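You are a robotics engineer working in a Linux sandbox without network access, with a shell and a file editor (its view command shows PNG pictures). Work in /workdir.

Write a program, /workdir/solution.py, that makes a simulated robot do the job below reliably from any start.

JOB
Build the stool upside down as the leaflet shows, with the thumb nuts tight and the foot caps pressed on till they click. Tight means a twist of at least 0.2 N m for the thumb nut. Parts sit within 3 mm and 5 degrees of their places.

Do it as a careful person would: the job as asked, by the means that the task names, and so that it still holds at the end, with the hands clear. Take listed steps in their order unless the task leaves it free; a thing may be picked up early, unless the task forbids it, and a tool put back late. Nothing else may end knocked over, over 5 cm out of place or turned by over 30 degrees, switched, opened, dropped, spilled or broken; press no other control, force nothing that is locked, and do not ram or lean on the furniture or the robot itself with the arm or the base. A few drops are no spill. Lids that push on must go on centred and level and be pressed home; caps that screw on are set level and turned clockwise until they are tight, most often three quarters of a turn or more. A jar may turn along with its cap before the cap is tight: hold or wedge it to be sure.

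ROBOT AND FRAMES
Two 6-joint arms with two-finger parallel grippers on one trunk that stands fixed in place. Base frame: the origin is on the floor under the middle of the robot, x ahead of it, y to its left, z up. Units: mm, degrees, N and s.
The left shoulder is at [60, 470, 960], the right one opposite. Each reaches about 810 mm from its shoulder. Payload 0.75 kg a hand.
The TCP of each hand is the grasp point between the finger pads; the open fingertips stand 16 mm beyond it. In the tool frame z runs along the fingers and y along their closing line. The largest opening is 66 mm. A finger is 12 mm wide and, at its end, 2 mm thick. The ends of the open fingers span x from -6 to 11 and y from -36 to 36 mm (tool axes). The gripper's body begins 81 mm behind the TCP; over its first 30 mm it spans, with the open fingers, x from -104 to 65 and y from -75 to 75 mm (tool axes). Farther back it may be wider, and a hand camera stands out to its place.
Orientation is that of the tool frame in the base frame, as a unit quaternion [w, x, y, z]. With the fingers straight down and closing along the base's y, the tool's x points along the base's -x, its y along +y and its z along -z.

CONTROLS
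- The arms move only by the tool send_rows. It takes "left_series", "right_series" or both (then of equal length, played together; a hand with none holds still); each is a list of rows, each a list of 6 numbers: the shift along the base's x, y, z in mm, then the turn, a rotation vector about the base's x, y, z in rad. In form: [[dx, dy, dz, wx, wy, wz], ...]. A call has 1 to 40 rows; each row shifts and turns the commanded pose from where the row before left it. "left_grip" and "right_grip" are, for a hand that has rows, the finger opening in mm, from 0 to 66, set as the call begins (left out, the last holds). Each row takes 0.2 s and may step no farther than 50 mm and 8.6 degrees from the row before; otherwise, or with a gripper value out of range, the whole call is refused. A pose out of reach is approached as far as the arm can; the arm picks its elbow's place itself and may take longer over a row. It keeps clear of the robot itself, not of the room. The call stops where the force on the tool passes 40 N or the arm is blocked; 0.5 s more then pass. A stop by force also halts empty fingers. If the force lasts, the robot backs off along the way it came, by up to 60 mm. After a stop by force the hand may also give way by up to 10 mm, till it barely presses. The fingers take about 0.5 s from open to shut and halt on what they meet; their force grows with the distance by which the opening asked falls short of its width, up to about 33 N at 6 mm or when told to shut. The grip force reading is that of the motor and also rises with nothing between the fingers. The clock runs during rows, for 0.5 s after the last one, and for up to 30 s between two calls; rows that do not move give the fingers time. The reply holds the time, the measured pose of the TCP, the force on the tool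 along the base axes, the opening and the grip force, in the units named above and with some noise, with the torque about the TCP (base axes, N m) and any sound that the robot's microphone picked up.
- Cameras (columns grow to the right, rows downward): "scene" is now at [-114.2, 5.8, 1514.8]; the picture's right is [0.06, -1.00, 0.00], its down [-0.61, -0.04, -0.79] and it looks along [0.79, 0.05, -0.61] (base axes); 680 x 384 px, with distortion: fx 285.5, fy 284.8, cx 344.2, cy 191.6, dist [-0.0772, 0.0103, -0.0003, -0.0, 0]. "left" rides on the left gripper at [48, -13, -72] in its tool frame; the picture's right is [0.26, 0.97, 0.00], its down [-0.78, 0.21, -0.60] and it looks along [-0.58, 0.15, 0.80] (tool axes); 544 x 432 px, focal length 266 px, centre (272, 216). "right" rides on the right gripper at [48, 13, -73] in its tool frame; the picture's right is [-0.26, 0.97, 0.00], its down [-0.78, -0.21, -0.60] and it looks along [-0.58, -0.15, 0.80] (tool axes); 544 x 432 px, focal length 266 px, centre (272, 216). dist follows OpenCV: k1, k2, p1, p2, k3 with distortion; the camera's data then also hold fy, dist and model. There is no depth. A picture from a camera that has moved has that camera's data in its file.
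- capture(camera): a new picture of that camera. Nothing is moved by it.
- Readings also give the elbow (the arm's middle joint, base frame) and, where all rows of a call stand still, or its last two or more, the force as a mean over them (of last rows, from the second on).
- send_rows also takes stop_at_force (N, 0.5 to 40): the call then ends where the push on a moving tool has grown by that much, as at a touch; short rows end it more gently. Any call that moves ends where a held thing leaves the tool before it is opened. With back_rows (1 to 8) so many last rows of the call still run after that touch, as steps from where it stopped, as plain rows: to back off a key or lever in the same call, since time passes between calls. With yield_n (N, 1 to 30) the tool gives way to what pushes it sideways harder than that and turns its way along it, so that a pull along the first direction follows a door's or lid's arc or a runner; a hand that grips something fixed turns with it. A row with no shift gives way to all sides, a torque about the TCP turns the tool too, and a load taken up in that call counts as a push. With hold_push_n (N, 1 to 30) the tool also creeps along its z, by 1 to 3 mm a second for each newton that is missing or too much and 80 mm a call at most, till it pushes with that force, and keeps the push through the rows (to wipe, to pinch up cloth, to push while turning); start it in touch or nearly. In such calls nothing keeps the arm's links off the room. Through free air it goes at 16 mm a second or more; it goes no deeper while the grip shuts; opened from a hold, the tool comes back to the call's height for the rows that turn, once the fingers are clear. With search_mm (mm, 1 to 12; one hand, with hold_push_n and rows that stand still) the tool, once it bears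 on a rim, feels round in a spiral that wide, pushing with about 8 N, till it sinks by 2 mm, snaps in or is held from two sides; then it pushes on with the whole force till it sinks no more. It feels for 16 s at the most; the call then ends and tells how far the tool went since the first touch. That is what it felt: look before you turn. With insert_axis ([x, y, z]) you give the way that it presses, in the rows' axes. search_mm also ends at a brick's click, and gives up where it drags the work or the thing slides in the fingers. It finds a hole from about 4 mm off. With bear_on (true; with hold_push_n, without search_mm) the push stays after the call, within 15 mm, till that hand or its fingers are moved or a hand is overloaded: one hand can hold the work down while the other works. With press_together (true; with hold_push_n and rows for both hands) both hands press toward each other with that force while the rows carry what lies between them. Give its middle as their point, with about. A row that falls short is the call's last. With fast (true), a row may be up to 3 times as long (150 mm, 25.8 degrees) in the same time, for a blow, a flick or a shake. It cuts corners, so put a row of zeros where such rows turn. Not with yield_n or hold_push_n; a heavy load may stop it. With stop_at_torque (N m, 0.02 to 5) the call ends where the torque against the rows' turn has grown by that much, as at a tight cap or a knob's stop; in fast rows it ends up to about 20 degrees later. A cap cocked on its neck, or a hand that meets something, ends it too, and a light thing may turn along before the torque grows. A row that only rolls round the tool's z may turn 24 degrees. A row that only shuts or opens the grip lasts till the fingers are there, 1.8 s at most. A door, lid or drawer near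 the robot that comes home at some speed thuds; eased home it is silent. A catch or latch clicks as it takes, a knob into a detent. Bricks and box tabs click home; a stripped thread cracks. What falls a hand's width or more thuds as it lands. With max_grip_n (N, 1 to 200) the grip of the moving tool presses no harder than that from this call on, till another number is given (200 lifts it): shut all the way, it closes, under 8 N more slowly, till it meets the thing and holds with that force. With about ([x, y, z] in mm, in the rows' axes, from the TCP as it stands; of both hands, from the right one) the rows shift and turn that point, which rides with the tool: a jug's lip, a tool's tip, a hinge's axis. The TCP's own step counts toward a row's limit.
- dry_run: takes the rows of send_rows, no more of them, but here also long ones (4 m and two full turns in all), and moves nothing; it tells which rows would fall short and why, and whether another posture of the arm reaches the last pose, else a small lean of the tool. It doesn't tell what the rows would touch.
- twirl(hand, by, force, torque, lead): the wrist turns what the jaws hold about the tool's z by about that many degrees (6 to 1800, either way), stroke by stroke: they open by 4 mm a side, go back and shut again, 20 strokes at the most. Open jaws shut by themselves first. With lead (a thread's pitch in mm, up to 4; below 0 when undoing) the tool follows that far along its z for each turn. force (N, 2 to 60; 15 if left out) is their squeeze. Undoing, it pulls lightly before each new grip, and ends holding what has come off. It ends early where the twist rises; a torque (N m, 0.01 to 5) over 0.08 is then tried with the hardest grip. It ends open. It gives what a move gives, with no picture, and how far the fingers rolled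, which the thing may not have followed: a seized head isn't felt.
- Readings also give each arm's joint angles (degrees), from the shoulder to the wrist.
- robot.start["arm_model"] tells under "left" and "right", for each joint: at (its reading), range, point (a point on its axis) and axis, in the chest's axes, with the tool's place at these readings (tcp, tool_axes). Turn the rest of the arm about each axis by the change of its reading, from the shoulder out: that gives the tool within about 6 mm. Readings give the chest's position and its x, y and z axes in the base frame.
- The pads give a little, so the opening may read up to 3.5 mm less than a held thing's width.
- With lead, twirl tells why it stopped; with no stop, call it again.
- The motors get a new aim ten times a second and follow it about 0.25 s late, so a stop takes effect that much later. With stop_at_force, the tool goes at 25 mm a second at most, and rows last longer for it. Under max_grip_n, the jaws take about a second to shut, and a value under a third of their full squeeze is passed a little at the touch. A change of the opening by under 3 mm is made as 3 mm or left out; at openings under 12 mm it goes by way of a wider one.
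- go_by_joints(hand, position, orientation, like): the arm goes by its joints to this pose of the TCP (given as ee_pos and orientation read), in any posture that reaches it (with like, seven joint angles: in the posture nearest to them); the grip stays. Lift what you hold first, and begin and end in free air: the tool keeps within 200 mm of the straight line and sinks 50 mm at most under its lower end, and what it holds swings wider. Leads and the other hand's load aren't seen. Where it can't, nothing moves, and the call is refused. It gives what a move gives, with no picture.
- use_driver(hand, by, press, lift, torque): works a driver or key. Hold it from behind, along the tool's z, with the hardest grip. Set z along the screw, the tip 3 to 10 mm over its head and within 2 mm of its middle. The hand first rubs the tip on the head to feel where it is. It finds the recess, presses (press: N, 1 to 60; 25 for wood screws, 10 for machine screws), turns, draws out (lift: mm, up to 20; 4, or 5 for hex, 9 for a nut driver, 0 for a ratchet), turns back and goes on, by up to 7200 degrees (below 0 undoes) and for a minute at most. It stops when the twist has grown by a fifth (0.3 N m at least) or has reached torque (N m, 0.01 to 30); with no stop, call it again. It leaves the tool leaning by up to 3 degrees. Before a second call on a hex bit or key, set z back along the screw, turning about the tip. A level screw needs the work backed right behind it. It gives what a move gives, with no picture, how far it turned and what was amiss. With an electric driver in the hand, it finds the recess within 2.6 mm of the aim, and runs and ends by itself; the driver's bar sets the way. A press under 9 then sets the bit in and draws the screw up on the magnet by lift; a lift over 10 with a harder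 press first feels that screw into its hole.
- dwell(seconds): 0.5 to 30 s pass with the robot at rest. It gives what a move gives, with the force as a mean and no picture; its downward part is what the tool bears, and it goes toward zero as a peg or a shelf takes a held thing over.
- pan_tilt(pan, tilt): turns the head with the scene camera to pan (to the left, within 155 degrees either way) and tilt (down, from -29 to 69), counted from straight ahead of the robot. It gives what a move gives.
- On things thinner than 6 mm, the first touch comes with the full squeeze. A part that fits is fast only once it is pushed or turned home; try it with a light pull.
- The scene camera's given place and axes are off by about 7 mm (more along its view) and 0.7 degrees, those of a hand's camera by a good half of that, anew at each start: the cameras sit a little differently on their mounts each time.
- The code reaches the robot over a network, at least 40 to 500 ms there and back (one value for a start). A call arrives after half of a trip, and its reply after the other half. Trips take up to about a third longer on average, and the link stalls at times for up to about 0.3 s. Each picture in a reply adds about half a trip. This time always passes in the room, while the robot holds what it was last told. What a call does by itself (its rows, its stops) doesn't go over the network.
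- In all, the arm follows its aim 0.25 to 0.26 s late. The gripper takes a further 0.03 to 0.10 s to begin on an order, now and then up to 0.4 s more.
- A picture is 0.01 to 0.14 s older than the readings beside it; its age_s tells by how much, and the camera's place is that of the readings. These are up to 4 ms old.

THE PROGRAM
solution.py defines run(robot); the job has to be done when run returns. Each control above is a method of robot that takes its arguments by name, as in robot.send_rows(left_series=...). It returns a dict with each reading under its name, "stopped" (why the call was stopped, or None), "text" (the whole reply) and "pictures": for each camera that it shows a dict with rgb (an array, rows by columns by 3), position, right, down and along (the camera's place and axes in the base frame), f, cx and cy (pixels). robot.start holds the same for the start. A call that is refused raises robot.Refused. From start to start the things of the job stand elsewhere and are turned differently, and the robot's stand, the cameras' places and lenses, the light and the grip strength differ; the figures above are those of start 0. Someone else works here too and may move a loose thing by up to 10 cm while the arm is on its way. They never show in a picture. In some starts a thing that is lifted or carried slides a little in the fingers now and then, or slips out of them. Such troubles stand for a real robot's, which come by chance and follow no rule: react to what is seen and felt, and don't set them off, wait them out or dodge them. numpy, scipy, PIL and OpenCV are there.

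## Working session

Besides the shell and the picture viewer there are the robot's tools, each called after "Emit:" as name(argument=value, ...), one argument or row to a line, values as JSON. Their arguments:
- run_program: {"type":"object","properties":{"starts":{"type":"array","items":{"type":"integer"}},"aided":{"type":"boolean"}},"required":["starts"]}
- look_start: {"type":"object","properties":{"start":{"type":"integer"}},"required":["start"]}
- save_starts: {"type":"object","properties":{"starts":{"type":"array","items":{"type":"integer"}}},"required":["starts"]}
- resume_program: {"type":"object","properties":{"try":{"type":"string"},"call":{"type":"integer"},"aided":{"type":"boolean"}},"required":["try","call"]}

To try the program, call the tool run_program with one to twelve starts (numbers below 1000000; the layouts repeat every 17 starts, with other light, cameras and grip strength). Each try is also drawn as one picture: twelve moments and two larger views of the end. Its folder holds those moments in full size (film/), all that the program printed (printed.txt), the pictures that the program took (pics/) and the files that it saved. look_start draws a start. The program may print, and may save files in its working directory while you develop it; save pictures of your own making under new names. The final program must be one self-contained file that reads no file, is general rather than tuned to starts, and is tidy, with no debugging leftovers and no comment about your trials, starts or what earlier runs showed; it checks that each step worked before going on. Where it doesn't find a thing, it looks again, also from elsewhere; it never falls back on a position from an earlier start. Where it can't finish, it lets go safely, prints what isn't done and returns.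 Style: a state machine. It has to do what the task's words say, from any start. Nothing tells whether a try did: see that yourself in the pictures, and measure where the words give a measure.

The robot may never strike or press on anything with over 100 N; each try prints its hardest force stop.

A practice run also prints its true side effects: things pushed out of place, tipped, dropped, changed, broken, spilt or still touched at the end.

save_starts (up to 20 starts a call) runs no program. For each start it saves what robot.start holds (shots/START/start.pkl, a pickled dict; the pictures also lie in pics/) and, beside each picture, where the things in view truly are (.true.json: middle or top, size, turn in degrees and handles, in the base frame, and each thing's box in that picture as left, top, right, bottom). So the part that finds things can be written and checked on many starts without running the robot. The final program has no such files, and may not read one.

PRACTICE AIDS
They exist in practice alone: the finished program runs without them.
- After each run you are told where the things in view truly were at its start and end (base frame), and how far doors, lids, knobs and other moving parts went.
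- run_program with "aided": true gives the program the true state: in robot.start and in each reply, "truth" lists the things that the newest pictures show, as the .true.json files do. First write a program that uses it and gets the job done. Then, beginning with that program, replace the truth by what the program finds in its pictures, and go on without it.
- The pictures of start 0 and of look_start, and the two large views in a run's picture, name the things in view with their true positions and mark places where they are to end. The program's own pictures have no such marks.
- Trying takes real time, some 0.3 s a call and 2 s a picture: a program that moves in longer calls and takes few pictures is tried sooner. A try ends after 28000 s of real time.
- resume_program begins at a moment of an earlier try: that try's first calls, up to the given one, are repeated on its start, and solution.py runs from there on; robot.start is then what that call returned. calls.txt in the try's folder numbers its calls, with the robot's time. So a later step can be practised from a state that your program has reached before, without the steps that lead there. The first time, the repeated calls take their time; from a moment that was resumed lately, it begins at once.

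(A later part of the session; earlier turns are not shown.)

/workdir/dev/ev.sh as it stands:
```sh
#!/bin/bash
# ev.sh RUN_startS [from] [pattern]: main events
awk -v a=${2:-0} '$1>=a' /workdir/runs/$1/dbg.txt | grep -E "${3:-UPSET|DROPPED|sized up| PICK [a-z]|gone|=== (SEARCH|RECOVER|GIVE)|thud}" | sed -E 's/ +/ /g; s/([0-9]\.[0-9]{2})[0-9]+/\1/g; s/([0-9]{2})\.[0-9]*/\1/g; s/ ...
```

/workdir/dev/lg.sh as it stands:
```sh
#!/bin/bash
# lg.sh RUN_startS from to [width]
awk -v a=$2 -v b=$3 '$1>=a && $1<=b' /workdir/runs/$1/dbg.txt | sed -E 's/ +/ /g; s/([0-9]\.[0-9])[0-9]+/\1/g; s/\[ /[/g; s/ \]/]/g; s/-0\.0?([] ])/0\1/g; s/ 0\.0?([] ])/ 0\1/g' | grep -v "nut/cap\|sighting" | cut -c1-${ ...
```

Emit:
run_program(
  starts=[7,10,5,6,0],
  aided=true,
)

```text
start 7: the program ran to its end; ended at 1159 s after 465 calls; force stops 0; side effects: none; picture: runs/031_start7/film.png
truly, at the start (base frame, mm): stool seat middle [461.0, 42.0, 761.0], turned -90.0 degrees; tie strap middle [382.0, 339.0, 756.0], turned -101.0 degrees; tie strap middle [435.0, 329.0, 756.0], turned -101.0 degrees; gold stool leg middle [595.0, 309.0, 829.0], turned -16.0 degrees; washer middle [409.0, -175.0, 759.0], turned -101.0 degrees; gold stool leg middle [686.0, 480.0, 829.0], turned 23.0 degrees; washer middle [400.0, -224.0, 759.0], turned -101.0 degrees; gold stool leg middle [692.0, -245.0, 829.0], turned -40.0 degrees; washer middle [391.0, -273.0, 759.0], turned -101.0 degrees; gold stool leg middle [514.0, -251.0, 829.0], turned 28.0 degrees; washer middle [381.0, -322.0, 759.0], turned -101.0 degrees; thumb nut middle [297.0, -295.0, 748.0], turned 44.0 degrees; foot cap middle [277.0, 97.0, 752.0], turned 86.0 degrees; thumb nut middle [271.0, 4.0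, 748.0], turned 173.0 degrees; foot cap middle [511.0, 479.0, 752.0], turned 156.0 degrees; thumb nut middle [297.0, -152.0, 748.0], turned -165.0 degrees
truly, at the end (base frame, mm): stool seat middle [438.0, 30.0, 761.0], turned -92.0 degrees; tie strap middle [382.0, 339.0, 756.0], turned -101.0 degrees; tie strap middle [435.0, 329.0, 756.0], turned -101.0 degrees; gold stool leg middle [595.0, 309.0, 829.0], turned -16.0 degrees; washer middle [408.0, -173.0, 759.0], turned -101.0 degrees; gold stool leg middle [686.0, 480.0, 829.0], turned 23.0 degrees; washer middle [398.0, -222.0, 759.0], turned -101.0 degrees; gold stool leg middle [692.0, -245.0, 829.0], turned -40.0 degrees; washer middle [388.0, -270.0, 759.0], turned -101.0 degrees; gold stool leg middle [333.0, -425.0, 829.0], turned -92.0 degrees; washer middle [378.0, -319.0, 759.0], turned -98.0 degrees; thumb nut middle [239.0, -331.0, 751.0], turned 64.0 degrees; foot cap middle [305.0, 265.0, 752.0], turned 60.0 degrees; thumb nut middle [338.0, -156.0, 748.0], turned -2.0 degrees; foot cap middle [511.0, 479.0, 752.0], turned 156.0 degrees; thumb nut middle [297.0, -152.0, 748.0], turned -165.0 degrees
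Not done: leg, leg, leg, leg, strap, strap, washer, washer, washer, washer, nut, nut, nut, nut, cap, cap, cap, cap.

start 10: the program ran to its end; ended at 830 s after 450 calls; force stops 1, the hardest at 40 N; side effects: none; picture: runs/031_start10/film.png
truly, at the start (base frame, mm): stool seat middle [501.0, 29.0, 761.0], turned -173.0 degrees; tie strap middle [413.0, 318.0, 756.0], turned -120.0 degrees; tie strap middle [460.0, 291.0, 756.0], turned -120.0 degrees; gold stool leg middle [539.0, 497.0, 829.0], turned -1.0 degrees; washer middle [358.0, -221.0, 759.0], turned -96.0 degrees; gold stool leg middle [739.0, 359.0, 829.0], turned -10.0 degrees; washer middle [353.0, -271.0, 759.0], turned -96.0 degrees; gold stool leg middle [510.0, -275.0, 829.0], turned 60.0 degrees; washer middle [348.0, -321.0, 759.0], turned -96.0 degrees; gold stool leg middle [713.0, -404.0, 829.0], turned -98.0 degrees; washer middle [343.0, -370.0, 759.0], turned -96.0 degrees; thumb nut middle [274.0, -240.0, 748.0], turned -93.0 degrees; foot cap middle [651.0, 254.0, 752.0], turned 26.0 degrees; thumb nut middle [276.0, 15.0, 748.0], turned 154.0 degrees; foot cap middle [278.0, 388.0, 752.0], turned -21.0 degrees; thumb nut middle [434.0, -406.0, 748.0], turned -56.0 degrees
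truly, at the end (base frame, mm): stool seat middle [450.0, -16.0, 761.0], turned -177.0 degrees; tie strap middle [526.0, 111.0, 764.0], turned -144.0 degrees; tie strap middle [459.0, 292.0, 756.0], turned -122.0 degrees; gold stool leg middle [659.0, -272.0, 829.0], turned -27.0 degrees; washer middle [358.0, -221.0, 759.0], turned -96.0 degrees; gold stool leg middle [739.0, 359.0, 829.0], turned -10.0 degrees; washer middle [353.0, -271.0, 759.0], turned -96.0 degrees; gold stool leg middle [510.0, -275.0, 829.0], turned 60.0 degrees; washer middle [348.0, -321.0, 759.0], turned -96.0 degrees; gold stool leg middle [713.0, -404.0, 829.0], turned -98.0 degrees; washer middle [343.0, -370.0, 759.0], turned -96.0 degrees; thumb nut middle [274.0, -240.0, 748.0], turned -93.0 degrees; foot cap middle [651.0, 254.0, 752.0], turned 26.0 degrees; thumb nut middle [320.0, 257.0, 748.0], turned 59.0 degrees; foot cap middle [278.0, 388.0, 752.0], turned -21.0 degrees; thumb nut middle [434.0, -406.0, 748.0], turned -56.0 degrees
Not done: leg, leg, leg, leg, strap, strap, washer, washer, washer, washer, nut, nut, nut, nut, cap, cap, cap, cap.

start 5: the program ran to its end; ended at 478 s after 277 calls; force stops 0; side effects: none; picture: runs/031_start5/film.png
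truly, at the start (base frame, mm): stool seat middle [450.0, 100.0, 761.0], turned -90.0 degrees; tie strap middle [401.0, 431.0, 756.0], turned -79.0 degrees; tie strap middle [453.0, 442.0, 756.0], turned -79.0 degrees; gold stool leg middle [574.0, 531.0, 829.0], turned -111.0 degrees; washer middle [323.0, -159.0, 759.0], turned -84.0 degrees; gold stool leg middle [564.0, 378.0, 829.0], turned -163.0 degrees; washer middle [329.0, -209.0, 759.0], turned -84.0 degrees; gold stool leg middle [528.0, -135.0, 829.0], turned -93.0 degrees; washer middle [335.0, -259.0, 759.0], turned -84.0 degrees; gold stool leg middle [749.0, -244.0, 829.0], turned -86.0 degrees; washer middle [340.0, -308.0, 759.0], turned -84.0 degrees; thumb nut middle [265.0, 37.0, 748.0], turned -70.0 degrees; foot cap middle [336.0, 305.0, 752.0], turned -85.0 degrees; thumb nut middle [269.0, -225.0, 748.0], turned 72.0 degrees; foot cap middle [424.0, 281.0, 752.0], turned 54.0 degrees; thumb nut middle [484.0, -297.0, 748.0], turned 64.0 degrees
truly, at the end (base frame, mm): stool seat middle [410.0, 42.0, 761.0], turned -92.0 degrees; tie strap middle [401.0, 430.0, 756.0], turned -79.0 degrees; tie strap middle [454.0, 442.0, 756.0], turned -79.0 degrees; gold stool leg middle [514.0, 352.0, 828.0], turned 159.0 degrees; washer middle [323.0, -159.0, 759.0], turned -84.0 degrees; gold stool leg middle [559.0, 394.0, 836.0], turned -163.0 degrees; washer middle [329.0, -209.0, 759.0], turned -84.0 degrees; gold stool leg middle [460.0, -206.0, 829.0], turned -150.0 degrees; washer middle [335.0, -259.0, 759.0], turned -84.0 degrees; gold stool leg middle [749.0, -244.0, 829.0], turned -86.0 degrees; washer middle [340.0, -308.0, 759.0], turned -84.0 degrees; thumb nut middle [405.0,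 330.0, 748.0], turned -56.0 degrees; foot cap middle [336.0, 305.0, 752.0], turned -85.0 degrees; thumb nut middle [269.0, -225.0, 748.0], turned 72.0 degrees; foot cap middle [424.0, 281.0, 752.0], turned 54.0 degrees; thumb nut middle [484.0, -297.0, 748.0], turned 64.0 degrees
Not done: leg, leg, leg, leg, strap, strap, washer, washer, washer, washer, nut, nut, nut, nut, cap, cap, cap, cap.

start 6: the program ran to its end; ended at 873 s after 431 calls; force stops 1, the hardest at 40 N; side effects: none; picture: runs/031_start6/film.png
truly, at the start (base frame, mm): stool seat middle [422.0, 26.0, 761.0], turned -2.0 degrees; tie strap middle [378.0, 300.0, 756.0], turned -90.0 degrees; tie strap middle [432.0, 300.0, 756.0], turned -90.0 degrees; gold stool leg middle [682.0, 374.0, 829.0], turned 10.0 degrees; washer middle [390.0, -225.0, 759.0], turned -90.0 degrees; gold stool leg middle [529.0, 456.0, 829.0], turned 28.0 degrees; washer middle [390.0, -275.0, 759.0], turned -90.0 degrees; gold stool leg middle [485.0, -358.0, 829.0], turned -169.0 degrees; washer middle [390.0, -325.0, 759.0], turned -90.0 degrees; gold stool leg middle [778.0, -385.0, 829.0], turned 0.0 degrees; washer middle [390.0, -375.0, 759.0], turned -90.0 degrees; thumb nut middle [545.0, -456.0, 748.0], turned -95.0 degrees; foot cap middle [536.0, 281.0, 752.0], turned 76.0 degrees; thumb nut middle [302.0, -201.0, 748.0], turned 131.0 degrees; foot cap middle [330.0, 219.0, 752.0], turned 53.0 degrees; thumb nut middle [388.0, -519.0, 748.0], turned -105.0 degrees
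truly, at the end (base frame, mm): stool seat middle [427.0, -2.0, 761.0], turned -5.0 degrees; tie strap middle [375.0, 297.0, 756.0], turned -94.0 degrees; tie strap middle [526.0, 402.0, 742.0], turned -103.0 degrees; gold stool leg middle [682.0, 374.0, 829.0], turned 10.0 degrees; washer middle [401.0, -178.0, 759.0], turned -81.0 degrees; gold stool leg middle [574.0, 86.0, 799.0], turned -8.0 degrees; washer middle [410.0, -228.0, 759.0], turned -81.0 degrees; gold stool leg middle [497.0, -365.0, 829.0], turned -4.0 degrees; washer middle [420.0, -277.0, 759.0], turned -81.0 degrees; gold stool leg middle [778.0, -385.0, 829.0], turned 0.0 degrees; washer middle [429.0, -326.0, 759.0], turned -80.0 degrees; foot cap middle [536.0, 281.0, 752.0], turned 76.0 degrees; thumb nut middle [302.0, -201.0, 748.0], turned 131.0 degrees; foot cap middle [330.0, 219.0, 752.0], turned 53.0 degrees; thumb nut middle [388.0, -519.0, 748.0], turned -105.0 degrees; foot cap middle [347.0, 528.0, 752.0], turned 108.0 degrees
Not done: leg, leg, leg, leg, strap, strap, washer, washer, washer, washer, nut, nut, nut, nut, cap, cap, cap, cap.

start 0: the program ran to its end; ended at 836 s after 400 calls; force stops 0; side effects: none; picture: runs/031_start0/film.png
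truly, at the start (base frame, mm): stool seat middle [608.0, 68.0, 761.0], turned 87.0 degrees; tie strap middle [506.0, 343.0, 756.0], turned -67.0 degrees; tie strap middle [556.0, 364.0, 756.0], turned -67.0 degrees; gold stool leg middle [711.0, 535.0, 829.0], turned -58.0 degrees; washer middle [478.0, -139.0, 759.0], turned -97.0 degrees; gold stool leg middle [774.0, 348.0, 829.0], turned -116.0 degrees; washer middle [471.0, -189.0, 759.0], turned -97.0 degrees; gold stool leg middle [702.0, -210.0, 829.0], turned -89.0 degrees; washer middle [465.0, -238.0, 759.0], turned -97.0 degrees; gold stool leg middle [556.0, -425.0, 829.0], turned 10.0 degrees; thumb nut middle [405.0, -149.0, 748.0], turned 111.0 degrees; foot cap middle [557.0, 497.0, 752.0], turned -13.0 degrees; thumb nut middle [710.0, -331.0, 748.0], turned -57.0 degrees; foot cap middle [407.0, 220.0, 752.0], turned 173.0 degrees; thumb nut middle [394.0, -389.0, 748.0], turned 20.0 degrees; foot cap middle [367.0, 323.0, 752.0], turned 59.0 degrees
truly, at the end (base frame, mm): stool seat middle [415.0, 51.0, 761.0], turned 89.0 degrees; tie strap middle [506.0, 343.0, 756.0], turned -67.0 degrees; tie strap middle [472.0, 271.0, 766.0], turned -92.0 degrees; gold stool leg middle [711.0, 535.0, 829.0], turned -58.0 degrees; gold stool leg middle [774.0, 348.0, 829.0], turned -116.0 degrees; gold stool leg middle [702.0, -210.0, 829.0], turned -89.0 degrees; gold stool leg middle [580.0, -163.0, 829.0], turned -10.0 degrees; thumb nut middle [405.0, -149.0, 748.0], turned 111.0 degrees; foot cap middle [557.0, 497.0, 752.0], turned -13.0 degrees; thumb nut middle [710.0, -331.0, 748.0], turned -57.0 degrees; foot cap middle [402.0, 353.0, 752.0], turned -63.0 degrees; thumb nut middle [394.0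, -389.0, 748.0], turned 20.0 degrees; foot cap middle [367.0, 323.0, 752.0], turned 59.0 degrees; thumb nut middle [429.0, 292.0, 748.0], turned 41.0 degrees; foot cap middle [460.0, 331.0, 752.0], turned -32.0 degrees
Not done: leg, leg, leg, leg, strap, strap, washer, washer, washer, washer, nut, nut, nut, nut, cap, cap, cap, cap.
```

```bash
cd /workdir; for s in 7 5 10; do echo "## $s"; dev/ev.sh 031_start$s 23 | grep -v "on purpose" | head -42; done
```

```text
## 7
 23 43 === PICK 
 23 43 PICK nut [274 9.1 740] right cost 4.5 tilt 0 to [340 -180 740] spot
 45 75 === PICK 
 45 75 PICK cap [280 102 740] left cost 4.4 tilt 0 to [310 270 739] spot
 82 134 === PICK 
 82 134 PICK leg [501 -301 739] right cost 5.2 tilt 5 to [494 -312 739] spot
 94 155 DROPPED edge leg [527 -110 761] lean 3
 98 160 === RECOVER 
 106 182 sized up leg 0.44 0.71 lean 90 [486 -262 787]
 106 182 === PICK 
 106 182 PICK leg [482 -165 747] right cost 0.7 tilt 85 to [456 -230 796] spot
 129 223 === RECOVER 
 137 246 sized up leg 0.52 0.78 lean 0 [501 -223 828]
 137 246 === PICK 
 137 246 PICK leg [449 -244 739] right cost 4.8 tilt 15 to [451 -258 739] spot
 150 272 DROPPED thing leg [356 -227 759] lean 2
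 154 277 === RECOVER 
 162 299 sized up leg 0.50 0.72 lean 90 [254 -306 788]
 162 299 === PICK 
 162 299 PICK leg [342 -264 748] right cost 1.0 tilt 95 to [297 -317 796] spot
 164 306 gone nut [299 -290 739] 0.04 -0.15
 184 343 === RECOVER 
 192 364 sized up leg 0.51 0.73 lean 0 [336 -420 828]
 192 364 === SEARCH 
 194 369 gone nut [273 -292 739] 0.0 -0.00
 203 389 === RECOVER 
 222 450 sized up nut 0.23 0.50 lean 90 [343 -164 753]
 222 450 === PICK 
 222 450 PICK nut [338 -157 753] right cost 10 tilt 50 to [340 -151 741] spot
 242 486 === RECOVER 
 250 508 sized up nut 0.38 0.69 lean 0 [341 -151 748]
 250 508 === SEARCH 
 260 540 === RECOVER 
 320 730 sized up nut 0.12 0.33 lean 42 [894 -87 777]
 389 950 sized up nut 0.10 0.32 lean 135 [898 -90 775]
 432 1066 sized up nut 0.14 0.38 lean 42 [888 297 781]
## 5
 23 40 === PICK 
 23 40 PICK leg [488 -96 739] right cost 8.8 tilt 20 to [474 -155 739] spot
 42 70 === PICK 
 42 70 PICK nut [262 34 738] left cost 4.8 tilt 0 to [400 330 738] spot
 62 103 === PICK 
 62 103 PICK nut [289 -93 739] right cost 4.5 tilt 0 to [400 -270 739] spot
 140 219 === PICK 
 140 219 PICK leg [548 580 739] left cost 4.8 tilt 15 to [524 587 740] spot
 157 260 DROPPED tilt leg [353 42 740] lean 26
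 161 264 === RECOVER 
 170 291 sized up leg 0.28 0.45 lean 0 [356 47 835]
 170 291 === PICK 
 170 291 PICK leg [384 96 746] left cost 5.7 tilt 15 to [508 471 739] spot
 186 323 DROPPED tilt leg [461 269 740] lean 29
 190 327 === RECOVER 
 198 346 sized up leg 0.09 0.20 lean 49 [514 344 831]
 204 359 UPSET RECOVER ('out of reach')
 208 364 === RECOVER 
 216 378 UPSET RECOVER ('out of reach')
 220 383 === RECOVER 
 228 397 UPSET RECOVER ('out of reach')
 232 402 === RECOVER 
 240 416 UPSET RECOVER ('out of reach')
 244 421 === RECOVER 
 252 435 UPSET RECOVER ('out of reach')
 256 440 === RECOVER 
 264 455 UPSET RECOVER ('out of reach')
 268 460 === RECOVER 
 276 474 UPSET RECOVER ('out of reach')
## 10
 23 38 === PICK 
 23 38 PICK nut [272 16 737] left cost 4.5 tilt 0 to [340 210 737] spot
 46 68 === PICK 
 46 68 PICK nut [283 -135 738] right cost 4.4 tilt 0 to [430 -210 738] spot
 93 135 === PICK 
 93 135 PICK leg [494 458 738] left cost 4.0 tilt 0 to [494 461 738] spot
 108 160 DROPPED edge leg [387 116 760] lean 5
 112 165 === RECOVER 
 121 189 sized up leg 0.44 0.74 lean 10 [366 117 855]
 121 189 === PICK 
 121 189 PICK leg [336 80 760] left cost 4.9 tilt 0 to [388 394 737] spot
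 136 222 DROPPED tilt leg [397 465 740] lean 25
 140 226 === RECOVER 
 148 244 sized up leg 0.41 0.71 lean 73 [280 523 809]
 148 244 === PICK 
 148 244 PICK leg [327 453 746] left cost 0.1 tilt 83 to [267 484 794] spot
 168 274 === RECOVER 
 176 299 sized up leg 0.49 0.74 lean 0 [319 503 826]
 176 299 === SEARCH 
 193 346 === PICK 
 193 346 PICK strap [410 320 751] left cost 6.0 tilt 0 to [460 390 737] spot
 206 367 DROPPED edge strap [514 119 759] lean 4
 210 371 === RECOVER 
 219 394 sized up strap 0.19 0.39 lean 48 [516 118 761]
 241 459 sized up strap 0.39 0.75 lean 1 [515 116 762]
 241 459 === PICK 
 241 459 PICK leg [265 486 738] left cost 4.1 tilt 0 to [298 484 738] spot
 254 479 DROPPED edge leg [355 130 760] lean 4
 258 483 === RECOVER 
 267 508 sized up leg 0.21 0.40 lean 91 [281 250 784]
 278 537 sized up leg 0.23 0.43 lean 91 [281 250 785]
 278 537 === PICK 
 278 537 PICK leg [292 151 748] left cost 4.5 tilt 91 to [256 211 795] spot
 290 553 UPSET PICK ('stopped in row 2 (left hand): the force on the tool passed its limit at 40 N (the readings are fro
 294 557 === PICK 
 294 557 PICK leg [290 154 746] left cost 4.8 tilt 95 to [254 214 795] spot
 311 585 gone cap [281 221 738] 0.04 -0.00
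 311 585 gone nut [336 216 738] 0.0 -0.00
 311 585 gone cap [305 435 738] 0.03 -0.06
 319 595 === RECOVER 
 327 618 sized up leg 0.47 0.74 lean 8 [525 245 832]
 327 618 === PICK 
```

```bash
cd /workdir; sed -i 's/| PICK \[a-z\]|/|[0-9] PICK [a-z]|/' dev/ev.sh; for s in 10:327 6:23 0:170; do echo "## $s"; dev/ev.sh 031_start${s%:*} ${s#*:} | grep -v "on purpose\|=== RECOVER" | head -42; done; bash dev/lg.sh 031_start10 284 292 170 | grep -v route
```

```text
## 10:327
 327 618 sized up leg 0.47 0.74 lean 8 [525 245 832]
 327 618 PICK strap [516 117 760] left cost 7.3 tilt 10 to [459 48 760] spot
 339 636 UPSET PICK ('missed the strap')
 343 641 PICK leg [459 251 751] left cost 4.6 tilt 10 to [478 366 738] spot
 355 663 DROPPED tilt leg [395 25 740] lean 25
 367 685 sized up leg 0.20 0.45 lean 91 [338 -75 805]
 367 685 PICK leg [356 19 764] right cost 0.0 tilt 91 to [317 -37 795] spot
 396 741 sized up leg 0.51 0.69 lean 0 [643 -272 827]
 396 741 === SEARCH 
 404 755 PICK leg [588 -290 737] right cost 8.4 tilt 15 to [597 -232 738] spot
 415 775 UPSET SET_DOWN ('no free way')
 423 786 PICK strap [518 116 759] left cost 9.5 tilt 5 to [520 180 738] spot
## 6:23
 23 40 PICK leg [503 406 739] left cost 4.8 tilt 15 to [498 408 739] spot
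 36 66 DROPPED edge leg [470 174 761] lean 5
 50 97 sized up leg 0.54 0.81 lean 90 [334 191 810]
 50 97 PICK leg [417 140 770] left cost 0.0 tilt 90 to [348 149 797] spot
 79 149 sized up leg 0.23 0.43 lean 14 [368 202 854]
 79 149 PICK leg [339 153 765] left cost 5.2 tilt 15 to [293 365 740] spot
 91 175 DROPPED tilt leg [343 179 740] lean 40
 104 206 sized up leg 0.45 0.66 lean 26 [236 146 846]
 104 206 PICK strap [424 305 754] left cost 4.6 tilt 0 to [490 330 740] spot
 118 230 DROPPED tilt strap [535 405 740] lean 23
 130 253 sized up strap 0.48 0.82 lean 13 [533 403 745]
 130 253 PICK leg [223 150 742] left cost 6.3 tilt 5 to [323 394 740] spot
 142 276 DROPPED thing leg [427 255 760] lean 5
 154 299 sized up leg 0.49 0.71 lean 81 [424 147 810]
 154 299 PICK leg [382 232 766] left cost 0.0 tilt 81 to [378 163 797] spot
 168 324 UPSET SET_DOWN ('no free way')
 170 330 UPSET SET_DOWN ('no free way')
 171 330 UPSET SET_DOWN ('no free way')
 193 366 sized up leg 0.51 0.72 lean 11 [463 137 859]
 193 366 PICK strap [532 404 742] left cost 4.8 tilt 0 to [520 390 740] spot
 205 384 UPSET PICK ('missed the strap')
 209 388 PICK leg [437 100 763] left cost 5.7 tilt 15 to [483 253 740] spot
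 227 421 DROPPED tilt leg [537 169 740] lean 36
 240 449 sized up leg 0.28 0.52 lean 14 [531 185 843]
 240 449 PICK leg [483 139 761] left cost 6.0 tilt 20 to [483 253 740] spot
 252 474 DROPPED thing leg [422 334 760] lean 3
 264 497 sized up leg 0.12 0.26 lean 85 [562 93 799]
 270 512 sized up leg 0.14 0.27 lean 86 [562 93 801]
 276 525 sized up leg 0.15 0.35 lean 87 [563 91 800]
 289 563 sized up leg 0.12 0.25 lean 85 [562 93 799]
 299 591 sized up leg 0.11 0.24 lean 85 [562 93 799]
 328 666 PICK strap [524 405 742] left cost 4.8 tilt 0 to [520 420 740] spot
 342 686 UPSET PICK ('stopped in row 1 (left hand): the force on the tool passed its limit at 40 N (the readings are fro
 354 711 sized up strap 0.56 0.84 lean 14 [518 406 745]
 354 711 PICK leg [508 -307 740] right cost 5.2 tilt 5 to [483 -316 740] spot
 367 736 DROPPED thing leg [341 -475 761] lean 1
 379 760 sized up leg 0.48 0.66 lean 90 [417 -349 788]
 379 760 PICK leg [410 -446 748] right cost 0.0 tilt 90 to [443 -384 797] spot
 393 782 gone washer [382 -271 758] 0.08 -0.13
 395 790 gone washer [382 -371 758] 0.02 0.00
 409 817 sized up leg 0.15 0.33 lean 86 [562 93 801]
 415 831 sized up leg 0.14 0.28 lean 85 [562 93 801]
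## 0:170
 209 418 gone cap [399 355 737] 0.17 0.20
 220 435 === SEARCH 
 241 478 PICK leg [527 -467 737] right cost 4.0 tilt 0 to [514 -466 737] spot
 254 508 DROPPED thing leg [506 -229 757] lean 5
 266 536 sized up leg 0.54 0.74 lean 90 [567 -365 786]
 266 536 PICK leg [495 -298 745] right cost 0.0 tilt 90 to [523 -363 795] spot
 294 597 sized up leg 0.56 0.76 lean 0 [621 -300 826]
 294 597 PICK leg [605 -355 737] right cost 7.8 tilt 15 to [505 -335 738] spot
 307 631 DROPPED edge leg [521 -113 759] lean 1
 319 663 sized up leg 0.56 0.77 lean 19 [546 -134 843]
 319 663 PICK strap [557 368 752] left cost 5.9 tilt 0 to [610 390 738] spot
 336 694 DROPPED thing strap [474 275 758] lean 2
 348 720 sized up strap 0.31 0.56 lean 3 [474 275 763]
 348 720 PICK leg [480 -123 761] right cost 7.9 tilt 15 to [506 -335 738] spot
 362 755 DROPPED edge leg [531 -126 759] lean 3
 374 786 sized up leg 0.50 0.72 lean 90 [538 -246 785]
 374 786 PICK leg [515 -152 745] right cost 0.0 tilt 90 to [502 -220 795] spot
 284 547.3 look l [-0.1 -0.1 -0.1 0 0 0] seat 0.3 cap 0.5 leg 0.4
 285 548.5 nudge [-0.2 0 -1.4 0 0 0.] by [-0.2 -0.2 -1.4] exp [-0.3 0 -1.3 0 0.0 0] got [0.4 0 0 0.0 0 0]
 286 549.5 nudge [-0.7 0 -1.4 0 0.1 0] by [0 -0.9 -1.1] exp [-0.7 0 -1.4 0.1 0 -0.1] got [0. 0 0. 0 0. 0]
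 287 550.5 nudge [-0.7 0 -1.4 0 0.1 0] by [0.0 -0.8 -1.1] exp [-0.7 0 -1.4 0.1 0 0] got [0.0 0 0 0 0 0]
 288 551.4 nudge [-0.8 0 -1.4 0 0.1 0] by [0.2 -0.9 -1.1] exp [-0.8 0 -1.5 0.1 0.1 0] got [0 0 0 0 0.0 0.1]
 289 552.8 >> send_rows ['stopped in row 2 (left hand): the force on the tool passed its limit at 40 N (the readings are from after the stop); the commanded pose is now t
 290 553.6 UPSET PICK Upset('stopped in row 2 (left hand): the force on the tool passed its limit at 40 N (the readings are from after the stop); the commanded pose is no
 290 553.6 === REGROUP cpu 46 03:15:16
```

```bash
cd /workdir; ls src dev; wc -l src/*; cat dev/build.py | head -80
```

```text
dev:
an1.py
an2.py
an3.py
an4.py
an5.py
an6.py
an7.py
an8.py
ba1.py
ba2.py
ba3.pkl
ba3.py
ba3b.pkl
ba4.py
base.py
base2.py
build.py
crop.py
drift.py
e1.py
e2.py
e3.py
e4.py
ed.py
ev.sh
f1.py
f2.py
f3.py
f4.py
feel.py
fing.pkl
fing2.pkl
fits.py
h1.py
harness.py
kin.py
lg.sh
lib.py
mktruth.py
mktruth2.py
models.py
mont.py
n1.py
n2.py
n3.py
n4.py
n5.py
ov.py
p_caps.py
plot.py
relook.py
replay.py
st.sh
strokes.py
t1.py
t2.py
t3.py
t4.py
t5.py
t6.py
t7.py
t8.py
t9.py
top.py
topview.py
truth.pkl
tw.py
upgrade.py
views.py
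x1.py
x10.py
x2.py
x3.py
x4.py
x5.py
x6.py
x7.py
x8.py
x9.py
xlib.py

src:
a_geom.py
b_pic.py
c_fit.py
d_kin.py
e_parts.py
f_belief.py
f_find.py
g_arm.py
h_world.py
i_room.py
j_cell.py
k_plan.py
l_job.py
   208 src/a_geom.py
   113 src/b_pic.py
    80 src/c_fit.py
    81 src/d_kin.py
    78 src/e_parts.py
   146 src/f_belief.py
   206 src/f_find.py
   239 src/g_arm.py
   311 src/h_world.py
   162 src/i_room.py
   237 src/j_cell.py
   370 src/k_plan.py
   624 src/l_job.py
  2855 total
"""python3 dev/build.py final | dev [script.py] : writes solution.py"""
import sys,glob,re
src=''.join(open(f).read() for f in sorted(glob.glob('/workdir/src/[a-z]_*.py')))
if sys.argv[1]=='final':
    src=''.join(l for l in src.splitlines(True) if not l.rstrip().endswith('#DBG'))
else:
    src+=open('/workdir/dev/harness.py').read()
    for f in sys.argv[2:]: src+='\n'+(open(f).read() if f.endswith('.py') else f)
open('/workdir/solution.py','w').write(src); compile(src,'solution.py','exec'); print(len(src.splitlines()),'lines')
```

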